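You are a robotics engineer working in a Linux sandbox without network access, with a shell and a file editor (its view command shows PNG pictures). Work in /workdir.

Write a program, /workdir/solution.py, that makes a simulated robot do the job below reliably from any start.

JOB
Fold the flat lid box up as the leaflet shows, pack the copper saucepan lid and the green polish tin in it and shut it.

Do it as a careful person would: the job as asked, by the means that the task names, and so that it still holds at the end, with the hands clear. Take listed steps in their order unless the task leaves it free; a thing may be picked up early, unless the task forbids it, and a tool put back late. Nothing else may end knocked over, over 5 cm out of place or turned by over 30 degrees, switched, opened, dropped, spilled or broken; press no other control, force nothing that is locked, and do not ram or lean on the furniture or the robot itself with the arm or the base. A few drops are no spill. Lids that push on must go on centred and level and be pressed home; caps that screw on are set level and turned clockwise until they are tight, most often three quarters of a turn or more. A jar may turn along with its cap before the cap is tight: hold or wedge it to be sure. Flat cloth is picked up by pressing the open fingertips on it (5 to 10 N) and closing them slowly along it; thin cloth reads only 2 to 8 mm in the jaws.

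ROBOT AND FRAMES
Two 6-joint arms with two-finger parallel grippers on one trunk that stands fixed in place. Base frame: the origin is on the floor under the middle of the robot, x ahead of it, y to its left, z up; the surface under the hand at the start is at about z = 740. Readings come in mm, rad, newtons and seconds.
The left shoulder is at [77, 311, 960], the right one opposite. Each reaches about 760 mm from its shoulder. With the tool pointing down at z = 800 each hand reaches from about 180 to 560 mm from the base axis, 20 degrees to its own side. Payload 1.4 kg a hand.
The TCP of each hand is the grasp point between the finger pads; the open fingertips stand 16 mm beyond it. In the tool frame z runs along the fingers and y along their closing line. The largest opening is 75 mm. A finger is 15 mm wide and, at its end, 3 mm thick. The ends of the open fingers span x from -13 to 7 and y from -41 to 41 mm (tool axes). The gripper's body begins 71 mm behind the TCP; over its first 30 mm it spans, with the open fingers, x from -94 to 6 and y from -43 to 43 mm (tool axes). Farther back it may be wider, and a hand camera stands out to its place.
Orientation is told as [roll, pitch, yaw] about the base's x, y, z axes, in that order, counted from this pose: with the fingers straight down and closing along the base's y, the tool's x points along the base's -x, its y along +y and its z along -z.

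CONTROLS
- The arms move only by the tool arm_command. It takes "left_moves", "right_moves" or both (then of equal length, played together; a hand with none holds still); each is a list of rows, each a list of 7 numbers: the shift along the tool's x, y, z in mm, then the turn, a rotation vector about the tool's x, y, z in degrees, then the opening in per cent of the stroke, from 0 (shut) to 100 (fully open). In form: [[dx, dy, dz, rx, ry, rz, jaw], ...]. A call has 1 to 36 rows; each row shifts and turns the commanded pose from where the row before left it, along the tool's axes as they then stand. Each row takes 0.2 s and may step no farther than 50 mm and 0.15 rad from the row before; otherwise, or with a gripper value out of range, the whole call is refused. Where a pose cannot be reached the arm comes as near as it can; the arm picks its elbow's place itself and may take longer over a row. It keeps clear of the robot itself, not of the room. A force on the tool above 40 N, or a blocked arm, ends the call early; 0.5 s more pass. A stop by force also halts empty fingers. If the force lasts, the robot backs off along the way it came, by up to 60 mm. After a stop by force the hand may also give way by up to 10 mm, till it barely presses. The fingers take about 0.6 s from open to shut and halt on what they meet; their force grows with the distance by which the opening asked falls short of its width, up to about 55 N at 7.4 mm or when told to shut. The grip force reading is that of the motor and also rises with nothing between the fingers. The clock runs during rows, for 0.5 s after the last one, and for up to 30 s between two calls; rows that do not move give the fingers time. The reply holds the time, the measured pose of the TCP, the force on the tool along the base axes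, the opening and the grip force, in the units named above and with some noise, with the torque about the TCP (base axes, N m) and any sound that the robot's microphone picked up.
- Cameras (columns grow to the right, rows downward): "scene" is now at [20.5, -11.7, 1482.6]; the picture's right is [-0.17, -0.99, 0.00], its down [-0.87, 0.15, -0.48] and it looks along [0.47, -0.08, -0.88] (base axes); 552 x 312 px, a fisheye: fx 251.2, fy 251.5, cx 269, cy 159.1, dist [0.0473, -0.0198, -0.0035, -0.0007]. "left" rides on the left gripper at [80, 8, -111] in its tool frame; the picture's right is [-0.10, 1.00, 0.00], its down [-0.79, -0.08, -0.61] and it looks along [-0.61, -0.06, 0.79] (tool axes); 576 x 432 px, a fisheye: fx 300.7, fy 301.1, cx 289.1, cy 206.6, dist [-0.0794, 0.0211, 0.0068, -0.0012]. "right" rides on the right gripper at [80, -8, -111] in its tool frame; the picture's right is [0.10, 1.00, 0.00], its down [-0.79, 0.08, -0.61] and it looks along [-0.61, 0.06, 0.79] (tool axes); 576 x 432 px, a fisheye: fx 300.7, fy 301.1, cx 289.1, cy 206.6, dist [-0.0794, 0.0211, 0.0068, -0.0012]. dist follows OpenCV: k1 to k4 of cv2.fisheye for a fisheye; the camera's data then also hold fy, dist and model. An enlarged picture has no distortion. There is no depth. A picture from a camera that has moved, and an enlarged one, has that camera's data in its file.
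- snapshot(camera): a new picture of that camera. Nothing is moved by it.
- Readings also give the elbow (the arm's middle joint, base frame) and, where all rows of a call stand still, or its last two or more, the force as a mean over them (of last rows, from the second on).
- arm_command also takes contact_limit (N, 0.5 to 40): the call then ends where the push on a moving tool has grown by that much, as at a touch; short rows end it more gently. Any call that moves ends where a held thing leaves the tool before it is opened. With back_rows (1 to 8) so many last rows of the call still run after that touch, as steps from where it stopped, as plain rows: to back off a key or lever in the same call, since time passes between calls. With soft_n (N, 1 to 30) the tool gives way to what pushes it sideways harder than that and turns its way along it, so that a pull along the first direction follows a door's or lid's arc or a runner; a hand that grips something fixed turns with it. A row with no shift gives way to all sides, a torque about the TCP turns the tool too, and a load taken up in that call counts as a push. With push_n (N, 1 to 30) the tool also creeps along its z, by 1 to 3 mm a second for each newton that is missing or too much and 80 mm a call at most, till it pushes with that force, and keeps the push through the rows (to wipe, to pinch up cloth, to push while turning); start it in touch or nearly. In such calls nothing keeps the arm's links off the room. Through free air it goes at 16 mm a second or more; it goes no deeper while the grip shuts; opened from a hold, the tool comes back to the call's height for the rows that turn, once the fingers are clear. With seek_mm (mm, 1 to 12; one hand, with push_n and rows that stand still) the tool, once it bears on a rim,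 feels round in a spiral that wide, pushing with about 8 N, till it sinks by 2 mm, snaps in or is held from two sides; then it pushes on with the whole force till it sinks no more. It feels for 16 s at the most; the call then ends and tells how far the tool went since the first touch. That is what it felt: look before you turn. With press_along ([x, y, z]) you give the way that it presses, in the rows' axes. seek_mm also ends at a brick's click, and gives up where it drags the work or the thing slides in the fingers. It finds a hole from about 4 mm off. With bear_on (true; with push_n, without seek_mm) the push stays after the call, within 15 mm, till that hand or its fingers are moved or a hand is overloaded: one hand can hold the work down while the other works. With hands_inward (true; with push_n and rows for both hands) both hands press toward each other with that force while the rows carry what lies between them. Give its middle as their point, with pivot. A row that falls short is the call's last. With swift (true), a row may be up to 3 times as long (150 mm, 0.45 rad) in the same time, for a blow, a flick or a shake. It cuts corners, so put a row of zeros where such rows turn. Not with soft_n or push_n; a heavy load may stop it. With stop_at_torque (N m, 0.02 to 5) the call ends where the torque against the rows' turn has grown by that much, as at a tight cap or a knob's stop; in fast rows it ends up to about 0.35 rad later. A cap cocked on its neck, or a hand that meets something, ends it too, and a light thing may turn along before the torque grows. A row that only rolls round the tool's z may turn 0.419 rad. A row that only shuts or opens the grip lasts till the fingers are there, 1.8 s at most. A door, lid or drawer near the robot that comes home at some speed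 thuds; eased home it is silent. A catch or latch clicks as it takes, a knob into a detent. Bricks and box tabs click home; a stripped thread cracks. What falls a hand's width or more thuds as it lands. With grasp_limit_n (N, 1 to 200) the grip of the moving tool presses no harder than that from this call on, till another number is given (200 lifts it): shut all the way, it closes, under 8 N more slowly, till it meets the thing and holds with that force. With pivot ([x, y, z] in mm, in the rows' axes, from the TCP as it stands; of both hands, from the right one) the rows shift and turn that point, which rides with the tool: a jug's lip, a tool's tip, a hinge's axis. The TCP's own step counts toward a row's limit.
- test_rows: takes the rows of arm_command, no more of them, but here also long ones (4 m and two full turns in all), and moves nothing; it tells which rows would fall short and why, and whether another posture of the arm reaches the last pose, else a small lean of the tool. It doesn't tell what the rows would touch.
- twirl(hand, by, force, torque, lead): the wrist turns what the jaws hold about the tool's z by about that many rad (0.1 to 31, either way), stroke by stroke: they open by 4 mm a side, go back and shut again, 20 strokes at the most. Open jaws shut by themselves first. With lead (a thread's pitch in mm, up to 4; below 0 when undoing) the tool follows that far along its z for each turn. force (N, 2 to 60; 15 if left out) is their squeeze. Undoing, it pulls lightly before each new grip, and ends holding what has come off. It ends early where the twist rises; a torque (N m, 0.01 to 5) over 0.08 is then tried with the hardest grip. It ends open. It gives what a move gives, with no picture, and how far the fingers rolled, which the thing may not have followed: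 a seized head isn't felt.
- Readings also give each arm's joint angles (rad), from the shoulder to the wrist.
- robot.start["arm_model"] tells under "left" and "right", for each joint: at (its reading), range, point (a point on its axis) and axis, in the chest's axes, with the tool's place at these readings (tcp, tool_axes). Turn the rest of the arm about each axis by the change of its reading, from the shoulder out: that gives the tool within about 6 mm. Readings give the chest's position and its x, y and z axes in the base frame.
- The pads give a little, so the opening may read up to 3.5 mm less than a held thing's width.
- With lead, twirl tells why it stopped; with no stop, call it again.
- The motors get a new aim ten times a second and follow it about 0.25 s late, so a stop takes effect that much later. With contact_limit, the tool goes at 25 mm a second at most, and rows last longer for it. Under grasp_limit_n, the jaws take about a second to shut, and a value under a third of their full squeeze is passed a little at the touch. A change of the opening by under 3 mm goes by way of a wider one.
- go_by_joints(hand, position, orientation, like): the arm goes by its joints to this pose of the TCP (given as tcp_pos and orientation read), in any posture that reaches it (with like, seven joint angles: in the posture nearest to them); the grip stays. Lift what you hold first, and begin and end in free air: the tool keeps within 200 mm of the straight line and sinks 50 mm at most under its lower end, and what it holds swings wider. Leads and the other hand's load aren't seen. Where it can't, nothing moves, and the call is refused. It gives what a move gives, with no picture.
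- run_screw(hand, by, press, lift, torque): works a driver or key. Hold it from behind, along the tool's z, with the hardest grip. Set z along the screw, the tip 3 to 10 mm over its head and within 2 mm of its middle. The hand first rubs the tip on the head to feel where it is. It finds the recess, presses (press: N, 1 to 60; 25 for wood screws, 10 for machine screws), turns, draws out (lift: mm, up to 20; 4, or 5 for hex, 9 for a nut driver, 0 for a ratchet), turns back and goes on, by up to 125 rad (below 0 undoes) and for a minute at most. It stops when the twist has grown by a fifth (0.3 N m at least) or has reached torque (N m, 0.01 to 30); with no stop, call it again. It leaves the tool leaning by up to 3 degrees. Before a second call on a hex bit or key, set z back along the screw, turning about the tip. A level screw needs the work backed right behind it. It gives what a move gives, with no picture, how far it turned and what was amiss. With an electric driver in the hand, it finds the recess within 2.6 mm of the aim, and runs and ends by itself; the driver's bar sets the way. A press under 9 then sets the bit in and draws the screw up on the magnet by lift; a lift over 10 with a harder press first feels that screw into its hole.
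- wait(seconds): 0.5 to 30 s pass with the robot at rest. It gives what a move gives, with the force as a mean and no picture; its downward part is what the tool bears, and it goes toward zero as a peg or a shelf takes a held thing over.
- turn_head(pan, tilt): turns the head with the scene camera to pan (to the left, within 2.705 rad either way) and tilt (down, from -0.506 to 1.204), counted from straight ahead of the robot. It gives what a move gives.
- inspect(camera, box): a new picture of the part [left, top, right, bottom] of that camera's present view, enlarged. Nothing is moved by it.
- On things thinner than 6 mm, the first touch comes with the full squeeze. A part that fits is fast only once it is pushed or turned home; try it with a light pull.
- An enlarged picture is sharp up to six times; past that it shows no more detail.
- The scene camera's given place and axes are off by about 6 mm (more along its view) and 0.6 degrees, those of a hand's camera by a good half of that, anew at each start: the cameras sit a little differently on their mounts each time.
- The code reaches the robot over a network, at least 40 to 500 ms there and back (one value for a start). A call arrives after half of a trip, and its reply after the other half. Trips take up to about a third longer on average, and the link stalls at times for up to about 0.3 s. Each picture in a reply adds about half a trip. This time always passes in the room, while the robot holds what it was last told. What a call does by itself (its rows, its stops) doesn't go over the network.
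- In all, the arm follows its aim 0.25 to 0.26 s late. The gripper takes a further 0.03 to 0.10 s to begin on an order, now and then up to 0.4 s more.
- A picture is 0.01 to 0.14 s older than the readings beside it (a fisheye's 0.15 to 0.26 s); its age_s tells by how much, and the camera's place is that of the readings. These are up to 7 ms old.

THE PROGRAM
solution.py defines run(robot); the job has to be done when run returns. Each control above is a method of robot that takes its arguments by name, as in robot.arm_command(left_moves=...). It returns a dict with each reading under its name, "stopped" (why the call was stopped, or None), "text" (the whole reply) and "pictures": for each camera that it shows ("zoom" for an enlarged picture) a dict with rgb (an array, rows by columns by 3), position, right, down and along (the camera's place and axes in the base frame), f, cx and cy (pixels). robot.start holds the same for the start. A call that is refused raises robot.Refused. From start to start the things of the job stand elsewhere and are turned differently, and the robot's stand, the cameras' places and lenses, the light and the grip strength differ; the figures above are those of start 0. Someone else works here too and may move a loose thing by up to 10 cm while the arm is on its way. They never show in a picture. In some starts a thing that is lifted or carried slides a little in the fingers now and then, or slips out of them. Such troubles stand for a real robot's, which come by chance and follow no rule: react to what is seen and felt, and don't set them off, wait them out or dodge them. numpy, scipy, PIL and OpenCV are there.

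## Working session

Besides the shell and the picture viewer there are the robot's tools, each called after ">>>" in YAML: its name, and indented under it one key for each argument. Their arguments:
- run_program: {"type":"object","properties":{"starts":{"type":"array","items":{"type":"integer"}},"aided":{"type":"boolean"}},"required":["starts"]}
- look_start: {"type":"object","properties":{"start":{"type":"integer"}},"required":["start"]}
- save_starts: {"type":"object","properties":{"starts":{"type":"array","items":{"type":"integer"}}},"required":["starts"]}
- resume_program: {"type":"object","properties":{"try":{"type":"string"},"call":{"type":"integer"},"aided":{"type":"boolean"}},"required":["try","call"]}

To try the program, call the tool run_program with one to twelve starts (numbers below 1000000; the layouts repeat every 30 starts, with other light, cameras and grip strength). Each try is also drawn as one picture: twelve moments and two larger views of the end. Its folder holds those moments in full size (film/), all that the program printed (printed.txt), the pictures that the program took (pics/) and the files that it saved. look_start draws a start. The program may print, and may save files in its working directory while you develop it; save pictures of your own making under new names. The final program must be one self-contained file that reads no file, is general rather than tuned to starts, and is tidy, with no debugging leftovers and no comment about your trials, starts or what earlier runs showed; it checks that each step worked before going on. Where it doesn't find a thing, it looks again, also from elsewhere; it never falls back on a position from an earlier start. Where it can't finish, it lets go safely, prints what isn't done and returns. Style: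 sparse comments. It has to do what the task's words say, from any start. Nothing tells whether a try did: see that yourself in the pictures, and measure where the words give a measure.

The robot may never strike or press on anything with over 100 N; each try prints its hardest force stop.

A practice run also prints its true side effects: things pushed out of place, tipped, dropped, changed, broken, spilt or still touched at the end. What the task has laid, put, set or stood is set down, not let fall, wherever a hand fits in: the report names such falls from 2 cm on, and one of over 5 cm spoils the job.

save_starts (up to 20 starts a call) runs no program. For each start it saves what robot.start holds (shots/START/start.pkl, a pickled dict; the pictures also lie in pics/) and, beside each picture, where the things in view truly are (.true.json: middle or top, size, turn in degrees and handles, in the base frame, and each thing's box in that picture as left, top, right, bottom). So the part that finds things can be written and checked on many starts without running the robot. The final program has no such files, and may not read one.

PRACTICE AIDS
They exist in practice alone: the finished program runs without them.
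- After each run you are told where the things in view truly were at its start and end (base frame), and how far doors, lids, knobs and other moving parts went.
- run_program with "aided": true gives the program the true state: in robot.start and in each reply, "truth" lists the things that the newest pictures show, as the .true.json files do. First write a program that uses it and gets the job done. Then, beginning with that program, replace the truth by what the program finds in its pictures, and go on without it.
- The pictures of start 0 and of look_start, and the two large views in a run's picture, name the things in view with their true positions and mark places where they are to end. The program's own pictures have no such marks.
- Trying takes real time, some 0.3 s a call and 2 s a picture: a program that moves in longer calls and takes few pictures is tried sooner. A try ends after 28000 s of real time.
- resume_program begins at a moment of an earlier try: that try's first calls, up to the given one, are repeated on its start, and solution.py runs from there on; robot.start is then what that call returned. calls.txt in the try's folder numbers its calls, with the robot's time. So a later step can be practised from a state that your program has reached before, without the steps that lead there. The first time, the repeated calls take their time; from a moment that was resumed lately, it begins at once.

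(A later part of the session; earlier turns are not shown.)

```bash
cd /workdir && cat src/vis.py src/eye.py src/ways.py
```

```text
class Camera:
    def __init__(self, picture):
        self.rgb = np.asarray(picture['rgb'])
        self.p = np.array(picture['position'], float)
        self.R = Rot.from_matrix(np.column_stack([picture[k] for k in ('right', 'down', 'along')])).as_matrix()
        self.f = vec(picture['f'], picture.get('fy', picture['f']))
        self.c = vec(picture['cx'], picture['cy'])
        self.k = np.array(picture['dist']) if picture.get('model') == 'fisheye' else None

    def bend(self, t):
        return t * (1 + np.polyval([*self.k[::-1], 0], t * t))

    def project(self, P):
        d = (P - self.p) @ self.R
        if self.k is None:
            return self.c + self.f * d[..., :2] / np.maximum(d[..., 2:], 1e-3)
        r = np.hypot(d[..., :1], d[..., 1:2]) + 1e-9
        return self.c + self.f * d[..., :2] * self.bend(np.minimum(np.arctan2(r, d[..., 2:]), 1.5)) / r

    def rays(self, px):
        d = (np.asarray(px, float) - self.c) / self.f
        if self.k is not None:
            r = np.linalg.norm(d, axis=-1, keepdims=True) + 1e-9
            t = np.linspace(0, 1.45, 300)
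            d = d * np.tan(np.interp(r, self.bend(t), t)) / r
        return np.concatenate([d, np.ones_like(d[..., :1])], -1) @ self.R.T

    def on_level(self, px, z):
        d = self.rays(px)
        return self.p + d * (z - self.p[2]) / d[..., 2:]

    def inside(self, px, margin=3):
        ok = ((px > margin) & (px < vec(*self.rgb.shape[1::-1]) - 1 - margin)).all(-1)
        return ok if self.k is None else ok & (np.linalg.norm((px - self.c) / self.f, axis=-1) < 0.97)


def sample(image, px):
    px = np.asarray(px, np.float32)
    flat = px.reshape(-1, px.shape[-2], 2)
    out = cv2.remap(image, flat[..., 0], flat[..., 1], cv2.INTER_LINEAR, borderMode=cv2.BORDER_REPLICATE)
    return out.reshape(px.shape[:-1] + image.shape[2:])


def mirrored(half):
    return half + [(-u, v) for u, v in half[::-1]]


def blank_panels():
    """name: (parent, point on the crease, direction away from it, outline); u runs across the blank, v toward the lid."""
    panels = {
        'base': (None, (0, 0), (0, 1), mirrored([(101.5, -86.6), (101.5, 86.6)])),
        'front': ('base', (0, -86.6), (0, -1), mirrored([(103, -141.7), (103, -86.6)])),
        'top': ('front', (0, -141.7), (0, -1), mirrored([(99.3, -148.4), (99.5, -141.7)])),
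        'inner': ('top', (0, -148.4), (0, -1), mirrored([(38.5, -202.3), (41, -205), (71.5, -205), (74, -202.3), (96.3, -202.3), (99.3, -148.4)])),
        'back': ('base', (0, 86.6), (0, 1), mirrored([(101.5, 86.6), (101.5, 141.6)])),
        'lid': ('back', (0, 141.6), (0, 1), mirrored([(97.2, 141.6), (97.2, 304.7)])),
        'flap': ('lid', (0, 304.7), (0, 1), mirrored([(92.5, 304.7), (81, 351.7)])),
    }
    for s, tag in ((1, '+'), (-1, '-')):
        def at(points, t=1):
            return [(s * u, t * v) for u, v in points][::s * t]
        ear = [(104.3, 83.3), (155.3, 83.3), (155.3, 123.5), (145, 143.3), (104.3, 143.3)]
        wing = [(97.2, 148), (106, 150), (116, 156.5), (125.5, 167), (135, 181.5), (144.3, 199.5), (144.3, 280), (97.2, 298)]
        panels['side' + tag] = ('base', (s * 101.5, 0), (s, 0), at([(101.5, -83.3), (157, -83.3), (157, 83.3), (101.5, 83.3)]))
        panels['front ear' + tag] = ('side' + tag, (s * 130, -83.3), (0, -1), at(ear, -1))
        panels['back ear' + tag] = ('side' + tag, (s * 130, 83.3), (0, 1), at(ear))
        panels['wing' + tag] = ('lid', (s * 97.2, 223), (s, 0), at(wing))
    return panels


PANELS = blank_panels()
HALF = 1.4


def free_edges(step=6.0):
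    """For each panel, points on its cut edges and their outward normals."""
    edges = {}
    for name, (_, _, _, outline) in PANELS.items():
        rows = []
        for a, b in zip(np.array(outline, float), np.roll(outline, -1, 0)):
            n = round(np.linalg.norm(b - a) / step)
            out = unit([b[1] - a[1], a[0] - b[0]])
            for t in (np.arange(n) + 0.5) / max(n, 1):
                p = a + t * (b - a)
                if all(cv2.pointPolygonTest(np.float32(o[3]), tuple(map(float, p + 5 * out)), True) < -0.5 for o in PANELS.values()):
                    rows.append([*p, 0, *out, 0])
        edges[name] = np.array(rows).reshape(-1, 6)
    return edges


EDGES = free_edges()


def cardness(rgb):
    c = rgb.astype(np.float32)
    return (c[..., 0] - c[..., 2]) / (c.sum(-1) + 150)


def panel_poses(place, angles):
    """For each panel, the turn and shift that take its flat mid-plane into the room."""
    poses = {}
    for name, (parent, crease, away, _) in PANELS.items():
        R, t = poses.get(parent) or (turn(Z, place[2]), vec(*place[:2], TABLE + HALF))
        S, crease = turn((away[1], -away[0], 0), angles.get(name, 0)), vec(*crease, 0)
        poses[name] = R @ S, t + R @ (crease - S @ crease)
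    return poses


def corners(place, angles):
    return np.array([R @ vec(*p, 0) + t for name, (R, t) in panel_poses(place, angles).items() for p in PANELS[name][3]])


FLAT = np.vstack(list(EDGES.values()))


def flat_outline(x, y, yaw):
    R = turn(Z, yaw)
    return FLAT[:, :3] @ R.T + vec(x, y, TABLE + 2 * HALF), FLAT[:, 3:] @ R.T


def image_normals(cam, P, along, out):
    px = cam.project(P)
    t = cam.project(P + along) - px
    n = t[:, ::-1] * vec(1, -1) / (np.linalg.norm(t, axis=1, keepdims=True) + 1e-9)
    return px, n * np.where(((cam.project(P + out) - px) * n).sum(1, keepdims=True) < 0, -1, 1)


def fit_flat(cam, place, spread, reaches):
    """Fit the flat blank's outline by moving the camera (first six of `spread`) and the blank (last three)."""
    p0, R0, K = cam.p, cam.R, cardness(cam.rgb)

    def outline(x):
        x = x * spread
        cam.p, cam.R = p0 + R0 @ x[:3], R0 @ spin(np.radians(x[3:6]))
        return flat_outline(*(place + x[6:]))

    def residuals(x):
        return np.r_[((cam.project(outline(x)[0][ok]) - hit[ok]) * n[ok]).sum(1) * 6 / reach, 0.5 * x]

    x = np.zeros(9)
    for reach in reaches:
        P, N = outline(x)
        px, n = image_normals(cam, P, np.cross(Z, N), N)
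        blur = 0.6 + reach / 20
        soft = cv2.GaussianBlur(K, (0, 0), blur)
        line = px[:, None] + np.linspace(-reach, reach, 61)[:, None] * n[:, None]
        step = sample(soft, line - 1.5 * blur * n[:, None]) - sample(soft, line + 1.5 * blur * n[:, None])
        step *= (sample(cam.hidden, line) == 0) & cam.inside(line)
        best = step.argmax(1)
        hit = line[np.arange(len(P)), best]
        ok = (step.max(1) > 0.04) & (best % 60 > 0) & cam.inside(px) & (sample(cam.hidden, px) == 0)
        x = least_squares(residuals, x, loss='cauchy').x
    return x * spread, int((abs(residuals(x)[:-9]) < 1.5).sum())


def find_flat(cam):
    """Rough place and yaw of the flat blank from a view of the whole table."""
    gx, gy = np.meshgrid(np.arange(-250, 1100, 5), np.arange(-750, 750, 5), indexing='ij')
    px = cam.project(np.stack([gx, gy, 0 * gx + TABLE], -1))
    K = sample(cardness(cam.rgb), px)
    seen = cam.inside(px) & (gx > 190) & (sample(cam.hidden, px) == 0)
    K = np.clip((K - np.median(K[seen & (gx < 900) & (abs(gy) < 550)]) - 0.06) / 0.03, -1, 1) * seen
    best = (-1, None)
    for yaw in range(-180, 180, 3):
        shape = np.zeros((161, 161), np.uint8)
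        for _, _, _, outline in PANELS.values():
            cv2.fillPoly(shape, [np.int32(np.round(np.array(outline) @ turn(Z, yaw)[1::-1, :2].T / 5 + 80))], 1)
        mask = 2 * shape.astype(np.float32) - cv2.dilate(shape, np.ones((9, 9), np.uint8))
        _, score, _, (j, i) = cv2.minMaxLoc(cv2.matchTemplate(K.astype(np.float32), mask / np.float32(shape.sum()), cv2.TM_CCORR))
        if score > best[0]:
            best = score, vec(gx[i + 80, 0], gy[0, j + 80], yaw)
    return best


def fingertip_pixels(cam):
    """The two open fingertips in a hand camera that is posed in tool axes."""
    grey = cam.rgb.astype(np.float32).mean(2)
    found = []
    for corner in TIP_CORNERS:
        grid = np.stack(np.meshgrid(np.arange(-25, 25, 0.25), np.arange(-28, 30, 0.25)), -1) + cam.project(corner)
        patch = sample(grey, grid)
        light, dark = np.median(patch[:40]), np.percentile(patch[-40:], 10)
        count, labels, stats, _ = cv2.connectedComponentsWithStats(np.uint8(patch < 0.6 * light + 0.4 * dark))
        if count < 2 or light < 2 * dark or np.ptp(np.percentile(patch[:40], [2, 98])) > 0.4 * light:
            found.append([np.nan] * 2)
            continue
        ys, xs = np.nonzero(labels == 1 + stats[1:, 4].argmax())
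        found.append(grid[0, 0] + vec(xs[ys < ys.min() + 10].mean(), ys.min()) / 4 if ys.min() > 8 else [np.nan] * 2)
    return found


TIP_CORNERS = np.array([[7.0, -39, 16], [7.0, 39, 16]])


def mounted(cam, error):
    cam.p, cam.R = cam.p + cam.R @ error[:3], cam.R @ spin(np.radians(error[3:6]))
    return cam


class Eyes:
    """Hands out pictures whose camera poses are corrected, with the robot's own parts masked."""

    def __init__(self, robot, arms):
        self.robot, self.arms = robot, arms
        self.mount = {name: np.zeros(6) for name in ('scene', *HANDS)}
        self.wide = None

    def correct(self, name, picture):
        cam = mounted(Camera(picture), self.mount[name])
        if name in HANDS:
            p, R = pose_of(self.arms.now, name)
            tp, tR = true_pose(name, p, R, self.arms.error[name])
            cam.p, cam.R = tp + tR @ R.T @ (cam.p - p), tR @ R.T @ cam.R
        cam.hidden = np.zeros(cam.rgb.shape[:2], np.uint8)
        for h in HANDS:
            balls = arm_balls(h, *self.arms.tip(h), self.arms.now[h + '_opening'] / 0.75)
            ring = np.array([math.cos(a) * cam.R[:, 0] + math.sin(a) * cam.R[:, 1] for a in np.arange(12) * math.pi / 6])
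            for part in BALL_GROUPS[:3] if h == name else BALL_GROUPS:
                rim = (balls[part, None, :3] + (balls[part, None, 3:] + 4) * ring).reshape(-1, 3)
                rim = rim[(rim - cam.p) @ cam.R[:, 2] > 20]
                if len(rim) > 2:
                    cv2.fillConvexPoly(cam.hidden, cv2.convexHull(np.int32(np.clip(cam.project(rim), -9000, 9000))), 255)
        return cam

    def look(self, name):
        self.picture = self.robot.snapshot(camera=name)['pictures'][name]
        cam = self.correct(name, self.picture)
        if name == 'scene':
            self.wide = cam
        return cam

    def zoom(self, points, margin=8):
        px = self.wide.project(points)
        box = np.clip(np.r_[px.min(0) - margin, px.max(0) + margin], 0, self.wide.rgb.shape[1::-1] * 2)
        return self.correct('scene', self.robot.inspect(camera='scene', box=[int(b) for b in box])['pictures']['zoom'])

    def sight_blank(self, hand, place):
        """One calibration view: the read TCP pose, the camera in tool axes, and its pose as the blank tells it."""
        cam = self.look(hand)
        _, support = fit_flat(cam, place, vec(10, 10, 10, 4, 4, 4, 0, 0, 0), (45, 30, 20, 12, 6, 3, 3))
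        p, R = pose_of(self.arms.now, hand)
        own = Camera(self.picture)
        own.p, own.R = R.T @ (own.p - p), R.T @ own.R
        return (p, R, own, cam) if support > 60 else None

    def calibrate(self, hand, views):
        spread = np.r_[np.radians([0.6, 0.7, 0.7, 3, 1.2, 3]), 14, 8, 6, 3.5, 3.5, 4.5, 0.35, 0.35, 0.35]
        tips = np.ma.median(np.ma.masked_invalid([fingertip_pixels(v[2]) for v in views]), 0)
        own = views[0][2]
        p0, R0 = own.p, own.R

        def residuals(x):
            own.p, own.R = p0, R0
            mounted(own, (x * spread)[9:])
            out = []
            for p, R, _, cam in views:
                tp, tR = true_pose(hand, p, R, x * spread)
                out += [*(tp + tR @ own.p - cam.p), *np.degrees(rotvec(tR @ own.R @ cam.R.T)) * 3]
            return np.r_[out, 3 * (own.project(TIP_CORNERS) - tips).filled(0).ravel(), 0.7 * x]

        fit = least_squares(residuals, np.zeros(15))
        fit = least_squares(residuals, fit.x, loss='cauchy', f_scale=2.5)
        self.arms.error[hand], self.mount[hand] = np.split(fit.x * spread, [9])
        return float(np.median(abs(fit.fun[:6 * len(views)])))


SIGN = {'left': -1, 'right': 1}
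OTHER = {'left': 'right', 'right': 'left'}


def sin(degrees):
    return math.sin(math.radians(degrees))


def cos(degrees):
    return math.cos(math.radians(degrees))


def frame(x, z):
    return np.column_stack([x, np.cross(z, x), z])


# Way points in the frame of the box: (tip, axes, opening in mm[, force[, its offset from the tip]]).
def in_room(place, hand, tip, axes, opening, force=None, offset=0 * Z):
    R = turn(Z, place[2])
    point = vec(*place[:2], TABLE) + R @ tip, R @ axes, opening / 0.75
    return point if force is None else pushing(hand, point, R @ force, R @ offset)


def drawn_back(point, by):
    return point[0] - by * point[1][:, 2], *point[1:3]


def behind(point):
    return point[0] + vec(0, 100, -10), *point[1:]


def pin_point(u, v, axes, lift=0, press=0):
    return vec(u, v, 3 + lift), axes, 0, -press * Z


def corner_drop(axes):
    """How far the lowest corner of a leaning fingertip lies under the tip's middle."""
    return max(-7 * axes[2, 0], 13 * axes[2, 0])


def pinch_point(edge, out, axes, roll, width=75, lift=0, press=0, opening=75):
    S = turn(np.cross(out, Z), roll)
    inner = vec(*edge, 2.5 + corner_drop(axes) + lift + 3 * sin(roll)) - min(68.5, width) * out
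    return inner + S @ out * width / 2, S @ axes, opening, -press * Z - 2 * (roll > 0) * out, -S @ out * width / 2


def stroke_point(s, v, axes, roll, angle, opening=75, radius=55.5, lift=0, push=0, bend=0):
    S, along, across = turn(Y, s * np.interp(angle, (30, 70), (roll, 3))), vec(s * cos(angle), 0, sin(angle)), vec(-s * sin(angle), 0, cos(angle))
    half = S @ X * s * opening / 2
    return vec(s * 101.5, v, corner_drop(axes) + lift) + radius * along - half, S @ axes, opening, bend * across - push * along, half


def ear_point(s, t, angle, radius=44, lift=0, bend=0):
    """The outer, open finger low on an ear."""
    along, across = vec(-s * sin(angle), t * cos(angle), 0), vec(-s * cos(angle), -t * sin(angle), 0)
    axes = turn(Y, s * np.interp(angle, (60, 130), (6, -7))) @ tool(-90 * t, 40, 90 * t)
    half = -37.5 * s * axes[:, 1] * -t
    return vec(s * 103.5, t * 83.3, np.interp(angle, (40, 100), (20, 26)) + lift) + radius * along - (1.4 + 5.5 * sin(max(angle, 0))) * across - half, axes, 75, bend * across, half


def wall_point(angle, radius, lean, lift=0, push=0, bend=0):
    """The lower, open finger under the front wall."""
    axes = tool(0, lean, -90)
    half = -37.5 * axes[:, 1]
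    return vec(15, -86.6 - radius * cos(angle), 2.5 + lift + radius * sin(angle)) - half, axes, 75, vec(0, push + bend * sin(angle), bend * cos(angle)), half


def roll_point(angle, lean, opening=0, radius=38, bend=0):
    """The finger nearer the box on the inner wall, which is turned over by `angle`."""
    axes, along, across = tool(0, lean, -90), vec(0, sin(angle), cos(angle)), vec(0, cos(angle), -sin(angle))
    half = opening / 2 * axes[:, 1]
    return vec(20, -86.6 + 6.7 * sin(angle / 2), 56.6 + 6.7 * cos(angle / 2)) + radius * along - 1.4 * across - half, axes, opening, bend * across, half


def wall_pinch(opening, w, lean=0, push=0):
    """The outer finger behind the front wall, the inner one over the inner wall."""
    axes = tool(0, lean, -90)
    return vec(20, -87, w) + opening / 2 * axes[:, 1], axes, opening, vec(0, push, -3)


def side_grip(hand, s, opening=0, lift=0, press=0, angle=90):
    g = SIGN[hand]
    return vec(s * (101.5 + 23 * cos(angle) + opening / 8), -30 * g, 24 + lift), turn(Y, s * (90 - angle)) @ tool(90 * g, 32, -90 * g), opening, -press * Z


def wall_grip(opening=0, lift=0, press=0, tilt=0):
    S = turn(X, tilt)
    return vec(0, -88, lift) + S @ vec(0, 4.8, 24), S @ tool(0), opening, -press * Z


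def ray(degrees):
    return vec(0, cos(degrees), sin(degrees))


def on_lid(back, lid, along, inward=0):
    return vec(0, 86.6, 1.5) + 55 * ray(back) + along * ray(back + lid) + inward * ray(back + lid + 90)


def flap_grip(back, lid, flap, opening=0, out=0, slant=20, u=30):
    d, S = ray(back + lid + flap), turn(ray(back + lid + flap + 90), slant)
    return on_lid(back, lid, 163.1) + 22 * d + u * X + out * S @ d, S @ frame(-X, -d), opening


def wing_grip(back, lid, s, angle, opening=0, out=0):
    a = ray(back + lid)
    S = turn(a, -s * angle)
    axes = S @ turn(ray(back + lid + 90), -3 * s) @ frame(-s * X, -a)
    return on_lid(back, lid, 126) + s * 97.2 * X + S @ X * s * 33 - out * axes[:, 2], axes, opening


def lid_push(back, lid, along, opening, push=0, away=0, lift=0):
    """The upper finger on the lid's outside; the lower one ends behind the back wall."""
    axes, n = tool(0, np.interp(back + lid, (60, 120, 160), (53, 56, 44)), 90), ray(back + lid + 90)
    axes = turn(Z, 15 - opening / 5) @ axes
    half = -opening / 2 * axes[:, 1]
    return on_lid(back, lid, along, -3) + vec(0, away, lift) - half, axes, opening, push * n, half


def front_stop(away=0, lift=0, push=0):
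    return vec(0, -90 - away, 40 + lift), tool(0, 50, -90), 0, push * Y


def back_stop(away=0, lift=0, push=0):
    axes = tool(0, 10, 90)
    half = -37.5 * axes[:, 1]
    return vec(0, 92 + away, 36 + lift) - half, axes, 75, -push * Y, half + 20 * Z


def flap_hold(gape, inset, roll=26, above=0, push=0, press=0):
    """One finger on top of the lid, the other on the flap."""
    axes = tool(0, roll - gape, -90)
    half = -37.5 * axes[:, 1]
    return on_lid(90, 90 - gape, 163.1 - inset, -1.4 - above) + half, axes, 75, push * Y - press * Z, -half if press else half
```

```bash
cd /workdir && cat src/mot.py src/room.py
```

```text
def tool(yaw, lean=0.0, toward=0.0):
    """Tool axes: fingers down, the body side at `yaw`, the hand leaning `lean` degrees to the bearing `toward`."""
    return turn(turn(Z, toward) @ Y, lean) @ turn(Z, yaw) @ DOWN


class Missed(Exception):
    """A step did not go as it should."""


class Stopped(Missed):
    """A move ended early."""


class Arms:
    """Turns way points (fingertip, tool axes, jaw) into rows and keeps track of the commanded poses."""

    def __init__(self, robot):
        self.robot = robot
        self.clicked = False
        self.error = {h: np.zeros(9) for h in HANDS}
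        self.now = robot.wait(seconds=0.5)
        self.sent = {h: pose_of(self.now, h) for h in HANDS}
        self.jaw = {h: min(100.0, self.now[h + '_opening'] / 0.75) for h in HANDS}

    def to_tip(self, hand, p, R):
        p, R = true_pose(hand, p, R, self.error[hand])
        return p + R @ TIP, R

    def to_reading(self, hand, tip, axes):
        p, R = tip - axes @ TIP, axes
        for _ in range(3):
            got, S = true_pose(hand, p, R, self.error[hand])
            p, R = p + tip - axes @ TIP - got, axes @ S.T @ R
        return p, Rot.from_matrix(R).as_matrix()

    def tip(self, hand):
        return self.to_tip(hand, *pose_of(self.now, hand))

    def aim(self, hand):
        return (*self.to_tip(hand, *self.sent[hand]), self.jaw[hand])

    def shifted(self, hand, by, jaw=None):
        p, R, j = self.aim(hand)
        return p + by, R, j if jaw is None else jaw

    def possible(self, hand, tip, axes, jaw):
        p, R = self.to_reading(hand, tip, axes)
        if not -25 < leeway(hand, p + R @ TIP, R) < 1:
            return tip, axes, jaw
        return (*self.to_tip(hand, *within_reach(hand, p, R)), jaw)

    def steps(self, ways, speed):
        track = {h: [self.aim(h)] for h in ways}
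        for i in range(max(map(len, ways.values()))):
            legs, n = {}, 1
            for h, way in ways.items():
                p0, R0, j0 = track[h][-1]
                p, R, j = way[min(i, len(way) - 1)]
                legs[h] = p0, R0, j0, p - p0, rotvec(R0.T @ R), j - j0
                n = max(n, np.linalg.norm(p - p0) / (0.2 * speed), np.linalg.norm(legs[h][4]) / 0.135, abs(j - j0) / 35)
            n = math.ceil(n - 1e-3)
            for h, (p0, R0, j0, dp, dr, dj) in legs.items():
                track[h] += [(p0 + dp * k / n, R0 @ spin(dr * k / n), j0 + dj * k / n) for k in range(1, n + 1)]
        return {h: t[1:] for h, t in track.items()}

    def play(self, speed=200.0, settle=0, **options):
        """`left` and `right` are lists of way points, played point for point."""
        ways = {h: [self.possible(h, *point) for point in options.pop(h)] for h in HANDS if h in options}
        track = {h: t + t[-1:] * settle for h, t in self.steps(ways, speed).items()}
        for _ in range(20):
            before = {h: self.aim(h) for h in HANDS}
            rows = {h + '_moves': [self.row(h, *point) for point in t[:36]] for h, t in track.items()}
            try:
                self.now = self.robot.arm_command(**rows, **options)
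            except self.robot.Refused as why:
                for h in HANDS:
                    self.row(h, *before[h])
                raise Stopped(str(why))
            self.clicked |= 'click' in self.now['text']
            trouble = self.now['stopped'] or next((s for s in self.now['text'].split('\n') if 'out of reach' in s), None)
            if trouble:
                self.sent = {h: pose_of(self.now, h) for h in HANDS}
                # Card that springs off a finger counts as a lost load: go on from that row.
                row = re.search(r'row (\d+).*left the tool', trouble)
                if not row:
                    raise Stopped(trouble)
                track = self.steps({h: track[h][int(row[1]) - 1:] if h in track else [before[h]] for h in HANDS}, speed)
            else:
                track = {h: t[36:] for h, t in track.items() if t[36:]}
            if not track:
                return
        raise Stopped('the move keeps stopping')

    def travel(self, **points):
        """Go through free air with the joints turning evenly, never under the straight line."""
        ways = {}
        for h, (tip, axes, jaw) in points.items():
            tip0, axes0, jaw0 = self.aim(h)
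            q0, q1 = (inverse(h, p - R @ TIP, R)[0] for p, R in ((tip0, axes0), (tip, axes)))
            ways[h] = []
            for k in np.linspace(0, 1, 2 + int(abs(q1 - q0).max() / 0.35))[1:-1]:
                p, R, _, _ = forward(h, q0 + k * (q1 - q0))
                p = p + R @ TIP
                ways[h].append((vec(*p[:2], max(p[2], tip0[2] + k * (tip[2] - tip0[2]))), R, jaw0 + k * (jaw - jaw0)))
            ways[h].append((tip, axes, jaw))
        self.play(speed=240, **ways)

    def row(self, hand, tip, axes, jaw):
        p0, R0 = self.sent[hand]
        p, R = self.sent[hand] = self.to_reading(hand, tip, axes)
        self.jaw[hand] = min(100.0, max(0.0, jaw))
        return [float(x) for x in (*R0.T @ (p - p0), *np.degrees(rotvec(R0.T @ R)), self.jaw[hand])]

    def press(self, hand, newtons):
        """Lower or ease a hand in small steps until it bears about that force; tells how far it was lowered."""
        sunk = 0
        for _ in range(5):
            lack = newtons - self.now[hand + '_ft_force'][2]
            if -5 < lack < 0.5 or sunk > 11:
                break
            step = np.clip(1 + lack / 3, -3, 3.5)
            self.play(**{hand: [self.shifted(hand, -Z * step)]})
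            sunk += step
        return sunk


GRID = np.stack(np.meshgrid(np.arange(150, 1000, 4.0), np.arange(-750, 800, 4.0), TABLE, indexing='ij'), -1)[:, :, 0]
PLACES = np.stack(np.meshgrid(np.arange(310, 540, 10.0), np.arange(-160, 161, 16.0), np.arange(-36, 41, 4.0)), -1).reshape(-1, 3)
PLENTY = 18


class Room:
    """The table's front edge and the foot of the leaflet, and where between them the box is best worked on."""

    def __init__(self, cam):
        x, y, px = GRID[..., 0], GRID[..., 1], cam.project(GRID)
        rgb = sample(cam.rgb, px).astype(np.float32)
        seen = cam.inside(px) & (sample(cam.hidden, px) == 0)
        bare = seen & (cardness(rgb) < 0.08) & (abs(y) < 480)
        self.grey = np.median(rgb[bare & (x > 380) & (x < 750)], 0)
        light = np.log(rgb.mean(2) + 5)
        rise = np.ma.median(np.ma.array(light[4:] - light[:-4], mask=~(bare[4:] & bare[:-4])), 1).filled(0)
        self.edge = x[rise[:70].argmax() + 3, 0]
        white = np.uint8(seen & (rgb[..., 2] > 1.25 * self.grey[2]) & (x > 450) & (x < 880) & (abs(y) < 560))
        count, labels, stats, _ = cv2.connectedComponentsWithStats(cv2.morphologyEx(white, cv2.MORPH_CLOSE, np.ones((5, 5))))
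        leaflet = np.zeros_like(white)
        if count > 1:
            cv2.fillConvexPoly(leaflet, cv2.convexHull(cv2.findNonZero(np.uint8(labels == 1 + stats[1:, 4].argmax()))), 1)
        self.free = 4 * (cv2.distanceTransform(1 - leaflet, cv2.DIST_L2, 5) - cv2.distanceTransform(leaflet, cv2.DIST_L2, 5))

    def off_leaflet(self, points):
        return sample(self.free, (points[:, :2] - GRID[0, 0, :2])[:, ::-1] / 4)

    def ease(self, place, step):
        """How far (about mm) the hands stay from the ends of their reach, the trunk, the leaflet and each other."""
        room, balls = [], []
        for hand, point in step.items():
            tip, axes, jaw = in_room(place, hand, *point)
            balls.append(arm_balls(hand, tip, axes, jaw))
            near = balls[-1][:104]
            trunk = np.hypot(np.maximum(near[:, 0] - 145, 0), np.maximum(near[:, 2] - 893, 0))
            room += [leeway(hand, tip, axes), (trunk - near[:, 3]).min() - 15, (self.off_leaflet(near) + 0.15 * (near[:, 2] - TABLE) - near[:, 3]).min()]
        return min(room + [3 * (gap(*balls) - 10)] if len(balls) > 1 else room)

    def reachable(self, places, script):
        """A quick upper bound of the ease at many places; what is pressed on has to lie on the table."""
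        R = Rot.from_euler('z', places[:, 2:], degrees=True).as_matrix()
        origin, bound = places * vec(1, 1, 0) + TABLE * Z, np.full(len(places), float(PLENTY))
        for hand, (tip, axes, opening, *force) in {id(p): (h, p) for step in script for h, p in step.items()}.values():
            bound = np.minimum(bound, leeway(hand, origin + R @ tip, R @ axes))
            if force and force[0][2] < -3:
                bound = np.minimum(bound, (origin + R @ tip)[:, 0] - self.edge + 3)
        return bound

    def best(self, places, costs, script, outline, floor=-np.inf):
        """(score, ease, place) of the best of these places, or None if none scores over `floor`."""
        bound, found, script = self.reachable(places, script), None, list(script)
        for i in np.argsort(costs - bound):
            if bound[i] - costs[i] <= floor:
                break
            card = outline @ turn(Z, places[i, 2]).T + places[i] * vec(1, 1, 0)
            ease = min(bound[i], self.off_leaflet(card).min() - 5, card[:, 0].mean() - self.edge - 30) if costs[i] else bound[i]
            for k, step in enumerate(script):
                if ease - costs[i] <= floor:
                    script.insert(0, script.pop(max(k - 1, 0)))
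                    break
                ease = min(ease, self.ease(places[i], step))
            if ease - costs[i] > floor:
                floor, found = ease - costs[i] + 0.5, (ease - costs[i], ease, places[i])
        return found


Item = collections.namedtuple('Item', 'name hand radius level grip width seat yaw approach colour')
PAN_LID = Item('saucepan lid', 'left', 53, 5, 17, 26, (27, 4), -60, 300, lambda r, g, b: (r > 1.45 * g) & (r > 2 * b))
TIN = Item('polish tin', 'right', 25, 9, 4, 48, (-62, -10), 0, 150, lambda r, g, b: (g > 1.2 * r) & (g > 1.15 * b))


def spot(cam, item, grey):
    """Where the round patch of an item's colour lies on the table, or None."""
    grid = np.stack(np.meshgrid(np.arange(170, 880, 1.5), np.arange(-620, 780, 1.5), TABLE + item.level, indexing='ij'), -1)[:, :, 0]
    px = cam.project(grid)
    rgb = (cv2.GaussianBlur(cam.rgb, (0, 0), 0.8) + np.float32(2)) / grey
    mask = sample(np.uint8(item.colour(*np.moveaxis(rgb, 2, 0)) & (rgb.max(2) > 0.2) & (cam.hidden == 0)), px) * cam.inside(px)
    mask = cv2.morphologyEx(cv2.morphologyEx(mask, cv2.MORPH_CLOSE, np.ones((5, 5))), cv2.MORPH_OPEN, np.ones((3, 3)))
    best, found = 0.3, None
    for contour in cv2.findContours(mask, cv2.RETR_EXTERNAL, cv2.CHAIN_APPROX_SIMPLE)[0]:
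        (j, i), radius = cv2.minEnclosingCircle(contour)
        filled = math.sqrt(cv2.contourArea(cv2.convexHull(contour)) / math.pi)
        misfit = max(abs(1.5 * r / item.radius - 1) for r in (radius / 1.08, filled))
        if misfit < best:
            best, found = misfit, grid[0, 0, :2] + 1.5 * vec(i, j)
    return found
```

```bash
cd /workdir && ls runs | tail -22 && cat seg.sh && cat brief.sh && sh seg.sh 060_start48 200 260 170
```

```text
053_start2
053_start21
053_start6
053_start9
054_start13
054_start15
054_start2
054_start20
054_start21
054_start6
055_start2
056_start2
057_start33
057_start39
057_start43
057_start48
057_start50
057_start6
058_start48
059_start13
060_start48
061_start13
# usage: sh seg.sh rundir from to [width]
awk -v a=$2 -v b=$3 '{n=$1+0; if ($1=="!") n=$2+0; if (n>0) cur=n; if (cur>=a && cur<=b) print}' runs/$1/out.txt | cut -c1-${4:-230}
# usage: sh brief.sh runprefix  -> steps, misses
for d in runs/$1*; do echo "$d: $(grep -E 'MARK|MISSED|Error|Unfinished|DONE' $d/out.txt | sed -E 's/== MARK ([^ ]*) call ([0-9]*).*/\1@\2/' | cut -c1-${2:-110} | tr '\n' ' ')"; done
204 pick r at [144.8 -387.7 74.1] o73.3 g0 err [-1 1 0] F [-9 -2 0]  | 439,37,0 y-18 t0 S+=76 FE-=76 FE+=78 BE-=77 FW=41
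polish tin [ 452.6 -374.2] [ 447.4 -374.3] [453.0, -377.0, 749.0]
206 pick r at [138.4 -389.2 26.6] o73.3 g0 err [0 1 1] F [-2 0 2]  |
207 pick r at [137.1 -391 2.9] o45.9 g50 err [-1 0 -0] F [-1 -1 1]  |
grip 45.9 [ 443.3 -374.1  742.9] [-1.2, -1.1, 1.2]
208 set_aside r at [166.2 -454.6 3.3] o45.9 g50 err [-1 0 -0] F [-5 0 1]  |
209 set_aside r at [166.7 -455.1 70 ] o68.1 g0 err [-1 -0 -3] F [1 -0 -3]  |
211 take_side r at [109.1 -31.2 95.1] o50.0 g0 err [1 -1 1] F [-6 -5 -0]  | S-=74 S+=76 BE+=77
213 take_side r at [101.4 -32.2 21.3] o2.2 g50 err [1 -1 -2] F [6 4 1]  | 441,38,1 S+=88 FE+=84 BE-=76 FW=39
214 shift_by_side r at [101.2 -31.9 22.2] o2.2 g50 err [0 -0 -3] F [3 2 -2]  | FE+=83
215 shift_by_side r at [103 -34.5 22.6] o2.2 g50 err [-2 -1 -3] F [4 4 -1]  | 426,-47,2 y-28 t1 S+=87
216 leave_side r at [110.6 -33.8 89.5] o49.6 g0 err [-1 -0 -4] F [-0 0 -3]  | 426,-47,0 t0 S+=80 FE+=78
plan [419.  -43.9 -27.8] -> [419.  -43.9 -27.8] 18 None
221 take_side l at [-114.3 30.4 95.6] o50.0 g0 err [-0 0 2] F [-1 -1 1]  |
223 take_side l at [-106.1 31.3 24.6] o2.2 g50 err [1 -0 2] F [-5 0 3]  | 425,-48,1
224 roll_front l at [-107.6 32.6 22.6] o2.2 g49 err [19 -10 13] F [-4 -1 16]  | 425,-48,0
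225 curl_wall r at [ 19 -205.4 118.8] o0.0 g37 err [-1 -1 -1] F [5 1 -1]  | 426,-48,0
226 hover r at [ 18.7 -193.8 66 ] o0.0 g37 err [-1 0 0] F [-0 -0 2]  |
227 curl_wall r at [16.6 -91.2 95 ] o0.0 g37 err [-1 -5 -3] F [-3 -4 -1]  | 429,-45,0 y-27 S+=76 FE-=88 FE+=88 BE+=76 FW=86 WT=4 IW=3
228 curl_wall l at [-102.3 29.9 23.6] o2.2 g50 err [ 8 -10 11] F [-2 2 16]  | 429,-45,1 S-=90 FE-=89
229 curl_wall r at [ 9.8 -81.7 68.1] o0.0 g36 err [-9 -28 -1] F [-3 -12 7]  | 429,-45,0 FE-=97 FE+=93 FW=91 WT=14 IW=4
230 curl_wall r at [ 9.4 -81.2 69 ] o0.0 g36 err [-11 -35 -4] F [-5 -14 2]  | 432,-41,0 y-25 FE-=100
231 curl_wall r at [ 6.8 -120.4 71.4] o74.4 g0 err [-5 -20 2] F [-1 -10 4]  | 434,-38,0 y-24 FE-=107 IW=5
232 curl_wall r at [ 1.6 -128.4 47.3] o74.4 g0 err [-8 -17 8] F [1 -6 12]  | FE-=106 FE+=94 WT=16 IW=10
233 curl_wall r at [ 1.4 -118.5 37.9] o47.4 g0 err [-8 -17 6] F [-2 -9 9]  | FE-=102 WT=18
234 roll_front r at [ -2 -112.5 17.3] o20.0 g0 err [-14 -22 6] F [5 -5 10]  | FE-=107 IW=8
235 roll_front r at [ 1.3 -105.8 14.1] o0.0 g38 err [-10 -11 1] F [3 1 1]  | FE-=101 WT=20 IW=11
MISSED front wall the right hand holds 0.0 mm
236 back_off l at [-99.7 -39.1 23 ] o43.3 g0 err [2 -0 -1] F [4 0 -1] r at [ -3.9 -179.2 13.9] o41.8 g0 err [1 1 -0] F [0 -2 1]  | 461,31,1 y-21 S-=76 FE-=80 FE+=80 FW=60
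237 back_off l at [-95.1 -23.1 60.5] o43.3 g0 err [1 0 -1] F [-1 -1 -2] r at [ -2.3 -184.5 55.8] o41.8 g0 err [-0 -0 -3] F [1 -0 -3]  | 463,38,0 FE-=78 FE+=78 FW=54
238 back_off l at [-93.8 -15.8 121.7] o43.3 g0 err [0 -0 -2] F [0 0 -2] r at [ -1.6 -183.8 117.4] o41.8 g0 err [0 0 -3] F [2 0 -2]  | FE-=77 FW=51
== MARK front_wall0 call 240 time 494.9 | 463,38,0 y-21 t0 BE-=76
>> front wall 1
plan [456.   41.1 -20.8] -> [420. -48. -28.] 18 ['right', 1]
243 take_side r at [108.1 -30.4 93.5] o49.6 g0 err [-0 -0 -1] F [-8 -6 -1]  |
245 take_side r at [100.5 -28.4 24.1] o2.2 g50 err [2 2 -0] F [5 5 2]  | 467,37,1 S+=88 FE+=86 FW=49
246 shift_by_side r at [101.2 -28.2 24.6] o2.2 g50 err [2 2 -2] F [3 2 -1]  | 466,37,1
247 shift_by_side r at [103.3 -31.2 24.3] o2.2 g50 err [-2 0 -2] F [5 6 -3]  | 425,-49,1 y-28 S+=87 FE-=76 FE+=85
248 leave_side r at [111.2 -32.4 91 ] o50.0 g0 err [0 -1 -3] F [3 4 -3]  | 425,-49,0 S+=80 FE+=79
plan [418.  -45.9 -27.8] -> [418.  -45.9 -27.8] 18 None
253 take_side l at [-113.3 30 94.8] o49.6 g0 err [1 -0 1] F [-4 1 0]  |
255 take_side l at [-106.4 28.8 25.1] o2.2 g50 err [1 -2 2] F [-5 0 3]  | 424,-49,0 S-=74 FE+=78
256 roll_front l at [-107.9 30.6 22.6] o2.2 g50 err [18 -11 13] F [-6 -0 17]  | 424,-49,1
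257 curl_wall r at [ 20.8 -206.6 118.9] o0.0 g38 err [-0 -2 -1] F [5 2 -0]  | 424,-49,0
258 hover r at [ 21.7 -195 66.1] o0.0 g39 err [1 -0 0] F [0 -2 2]  | 424,-49,1
259 curl_wall r at [20.2 -86.6 96.1] o0.0 g39 err [-1 -3 -2] F [-5 -4 0]  | 425,-48,0 S+=76 FE-=89 FE+=89 FW=87 WT=9 IW=2
260 curl_wall l at [-101.1 29.6 23.9] o2.2 g50 err [ 8 -10 11] F [-3 -2 17]  | S-=90
```

```bash
cd /workdir && grep -n "roll_front" runs/057_start43/out.txt | cut -c1-190 | head -30; ls old; cat src/kin.py | head -170
```

```text
231:286 roll_front l at [-109.8 30.7 21.9] o2.0 g53 err [11 -21 16] F [-1 1 14]  | 428,-41,0
232:287 roll_front r at [ 16.8 -206.7 116.6] o0.0 g39 err [-3 -2 -3] F [-10 2 -1]  | 429,-41,0
233:288 roll_front r at [ 15.3 -196.4 63.4] o0.0 g39 err [-5 -1 -4] F [-2 0 3]  |
234:289 roll_front r at [19 -86.7 92 ] o0.0 g39 err [-1 -5 -8] F [7 -2 -1]  | S+=72 FE-=89 FE+=88 FW=87 WT=7 IW=2
235:290 roll_front l at [-103.7 31.1 22.6] o2.0 g52 err [ 5 -19 14] F [-3 3 17]  | S-=91 FE-=90 FE+=89
236:291 roll_front r at [18.8 -51.1 72.2] o0.0 g39 err [-1 -2 1] F [6 -2 6]  | S+=78 FE+=107 FW=90 WT=56 IW=13
237:292 roll_front r at [18.8 -50.9 71.7] o0.0 g40 err [-3 -2 1] F [-6 -3 6]  | FE+=108 WT=57
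238:293 roll_front r at [19.3 -82.4 72.7] o74.9 g1 err [-1 4 2] F [-7 -1 3]  | S+=81 FE+=103 WT=62 IW=12
239:294 roll_front r at [19.2 -86.4 43.7] o74.9 g1 err [-1 11 2] F [4 3 4]  | S+=90 FE-=89 FE+=90 FW=86 WT=90 IW=26
240:295 roll_front r at [19.5 -86.9 41.2] o74.9 g0 err [-1 10 3] F [-4 1 6]  | FE+=89 IW=30
242:297 roll_front r at [18.6 -63.1 30.5] o49.8 g8 err [-3 -3 -2] F [-7 -2 3] gap53 | 428,-42,0 S-=90 FE+=90 FW=88 WT=95 IW=32
243:298 roll_front r at [18.6 -71.6 26 ] o35.0 g2 err [-3 2 -0] F [4 2 4]  | 427,-38,0 BE-=74 FW=89 WT=97 IW=45
244:299 roll_front r at [18.1 -79.1 23.9] o21.1 g12 err [-3 4 -0] F [9 4 2]  | 427,-36,0 WT=96 IW=64
245:300 roll_front r at [18 -80.4 23.5] o17.2 g22 err [-2 5 1] F [-7 -1 4]  | 428,-36,0 S-=89 S+=89 WT=83 IW=83
246:301 roll_front r at [17.4 -84.3 23.5] o8.6 g44 err [-3 4 2] F [-5 -0 6]  | 428,-35,2 t1 S-=88 S+=88 FW=90 WT=72 IW=108 BW=-2
src7
import collections
import contextlib
import functools
import math
import re

import cv2
import numpy as np
from scipy.optimize import least_squares
from scipy.spatial.transform import Rotation as Rot

TABLE = 740.0
HANDS = ('left', 'right')
DOWN = np.diag([-1.0, 1.0, -1.0])
TIP = np.array([0.0, 0.0, 16.0])
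STIFFNESS = np.array([200e3, 300e3, 250e3, 20e3, 13e3, 12e3])
LIMITS = np.array([[-2.58, 3.02], [-1.536, 2.059], [0.035, 3.054], [-1.536, 1.536], [0.035, 3.107], [-2.059, 2.059]])


def vec(*a):
    return np.array(a, float)


def unit(v):
    v = np.asarray(v, float)
    return v / np.linalg.norm(v)


def turn(axis, degrees):
    return cv2.Rodrigues(unit(axis) * math.radians(degrees))[0]


def spin(v):
    return cv2.Rodrigues(np.asarray(v, float))[0]


def rotvec(R):
    return Rot.from_matrix(R).as_rotvec()


X, Y, Z = np.eye(3)


def wrap(a):
    return (a + math.pi) % (2 * math.pi) - math.pi


def arm_base(hand):
    return vec(60, 300 if hand == 'left' else -300, 960)


def inverse(hand, p, R):
    """Joint angles (right-arm signs) for one or many TCP poses, and the spare reach in mm."""
    x, y, z = R.T
    w = (p - arm_base(hand)).T - 166.5 * z - 44.0 * x
    q1 = np.arctan2(w[1], w[0])
    c, s = np.cos(q1), np.sin(q1)
    pitch = np.arctan2(c * z[0] + s * z[1], z[2]) % (2 * math.pi)
    q5 = np.arctan2(np.hypot(c * z[0] + s * z[1], z[2]), c * z[1] - s * z[0])
    r, h = np.hypot(w[0], w[1]) - 20 - 73.8 * np.sin(pitch), w[2] - 73.8 * np.cos(pitch)
    d = np.hypot(r, h)
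    bend = np.arccos(np.clip((d * d - 264 ** 2 - 252.2 ** 2) / (2 * 264 * 252.2), -1, 1))
    q2 = np.arctan2(r, h) - np.arctan2(252.2 * np.sin(bend), 264 + 252.2 * np.cos(bend))
    q3 = bend + 0.2402
    on_x, on_y = (np.cos(pitch) * (c * a[0] + s * a[1]) - np.sin(pitch) * a[2] for a in (x, y))
    return np.array([q1, q2, q3, wrap(pitch - q2 - q3), q5, np.arctan2(-on_y, on_x)]).T, 516.2 - d


def leeway(hand, tip, axes):
    """How far (about mm) a pose is from the ends of the arm's reach and of its joints."""
    q, spare = inverse(hand, tip - axes @ TIP, axes)
    return np.minimum(spare, 120 * np.minimum(q - LIMITS[:, 0], LIMITS[:, 1] - q).min(-1))


def forward(hand, q):
    """TCP pose, joint points and joint axes."""
    out, side = vec(math.cos(q[0]), math.sin(q[0]), 0), vec(-math.sin(q[0]), math.cos(q[0]), 0)

    def ray(a):
        return math.sin(a) * out + math.cos(a) * Z
    pitch = q[1] + q[2] + q[3]
    pts = [arm_base(hand)]
    for step in (20 * out, 264 * ray(q[1]), 252.2 * ray(q[1] + q[2] - 0.2402), 73.8 * ray(pitch), 0 * Z):
        pts.append(pts[-1] + step)
    axis5 = ray(pitch + math.pi / 2)
    z = math.sin(q[4]) * ray(pitch) + math.cos(q[4]) * side
    x = math.cos(q[5]) * axis5 + math.sin(q[5]) * np.cross(z, axis5)
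    R = np.column_stack([x, np.cross(z, x), z])
    return pts[-1] + 166.5 * z + 44.0 * x, R, np.array(pts), np.array([Z, side, side, side, axis5, z])


def within_reach(hand, p, R):
    """The nearest TCP pose that the joints allow; the fingertip's place counts for more than the tool's axes."""
    low, high = LIMITS[:, 0] + vec(0.02, 0.02, 0.35, 0.02, 0.02, 0.02), LIMITS[:, 1] - 0.02

    def miss(q):
        p1, R1, _, _ = forward(hand, q)
        return np.r_[p1 + R1 @ TIP - p - R @ TIP, 40 * rotvec(R1 @ R.T)]

    return forward(hand, least_squares(miss, np.clip(inverse(hand, p, R)[0], low, high), bounds=(low, high)).x)[:2]


def pose_of(reply, hand):
    R = Rot.from_euler('xyz', reply[hand + '_orientation']).as_matrix() @ DOWN
    return np.array(reply[hand + '_tcp_pos'], float), R


def true_pose(hand, p, R, error):
    """Where a TCP read at (p, R) is, given six joint offsets and a shift, and the sag of the wrist."""
    q = inverse(hand, p, R)[0]
    p0, R0, pts, axes = forward(hand, q)
    weight = pts[4] + 63 * R0[:, 2]
    sag = [k * np.cross(weight - pts[j], -Z) @ axes[j] for j, k in enumerate((0, 0, 0, 1.1e-4, 1.4e-4, 0))]
    p1, R1, _, _ = forward(hand, q + error[:6] + sag)
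    return p + p1 - p0 + error[6:9], R1 @ R0.T @ R


def pushing(hand, point, force, offset=0):
    """The way point to command so that the soft arm stands at `point` while it exerts `force` at `offset` from its tip."""
    tip, R, jaw = point
    q = inverse(hand, tip - R @ TIP, R)[0]
    p0, R0, pts, axes = forward(hand, q)
    p1, R1, _, _ = forward(hand, q + (np.cross(tip + offset - pts, force) * axes).sum(1) / STIFFNESS)
    return tip + p1 + R1 @ TIP - p0 - R0 @ TIP, R1 @ R0.T @ R, jaw


@functools.cache
def hand_balls(hand, jaw):
    """Spheres (x, y, z, radius) round the gripper and its camera, in tool axes."""
    balls = []
    for s in (-1, 1):
        for z in (13, 6, -3, -14, -27, -42, -57):
            r = 1.5 + 0.14 * (16 - z)
            back = -7 - 0.55 * (16 - z) - 0.0055 * (16 - z) ** 2
            balls += [(x, s * (0.375 * jaw + r), z, r) for x in np.linspace(back + r, 7 - r, 5)]
    balls += [(x, y, -76, 13) for x in (-83, -57, -31, -5) for y in (-32, -11, 11, 32)]
    balls += [(-50, s * (y - 0.375 * jaw), -89, 8) for s in (-1, 1) for y in (60, 78)]
    balls += [(-44, 0, z, 31) for z in (-105, -130, -166)] + [(-82, 0, -100, 16)]
    balls += [(x, 0, -120, 7) for x in (-5, 10, 25, 40, 55, 70)]
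    balls += [(88, 8 if hand == 'left' else -8, -121, 20)]
    return np.array(balls, float)


def arm_balls(hand, tip, R, jaw):
    p = tip - R @ TIP
    _, _, pts, axes = forward(hand, inverse(hand, p, R)[0])
    own = hand_balls(hand, round(jaw)).copy()
    own[:, :3] = own[:, :3] @ R.T + p
    rest = [(*(pts[4] - 66 * axes[4]), 38), (*(0.4 * pts[4] + 0.6 * pts[3] - 15 * axes[4]), 45), (*pts[3], 45)]
    crank = pts[3] + 0.97 * spin(0.2402 * axes[2]) @ (pts[2] - pts[3])
    rest += [(*pts[2], 48)] + [(*(crank + t * (pts[3] - crank)), 42) for t in np.linspace(0, 0.85, 6)]
    rest += [(*(pts[1] + t * (pts[2] - pts[1])), 42) for t in np.linspace(0, 0.85, 7)]
    return np.vstack([own, rest])


def gap(a, b):
    return (np.linalg.norm(a[:, None, :3] - b[None, :, :3], axis=2) - a[:, None, 3] - b[None, :, 3]).min()


BALL_GROUPS = [slice(a, b) for a, b in ((0, 35), (35, 70), (70, 90), (90, 94), (94, 100), (100, 101), (101, 104), (103, 111), (111, 118))]
```

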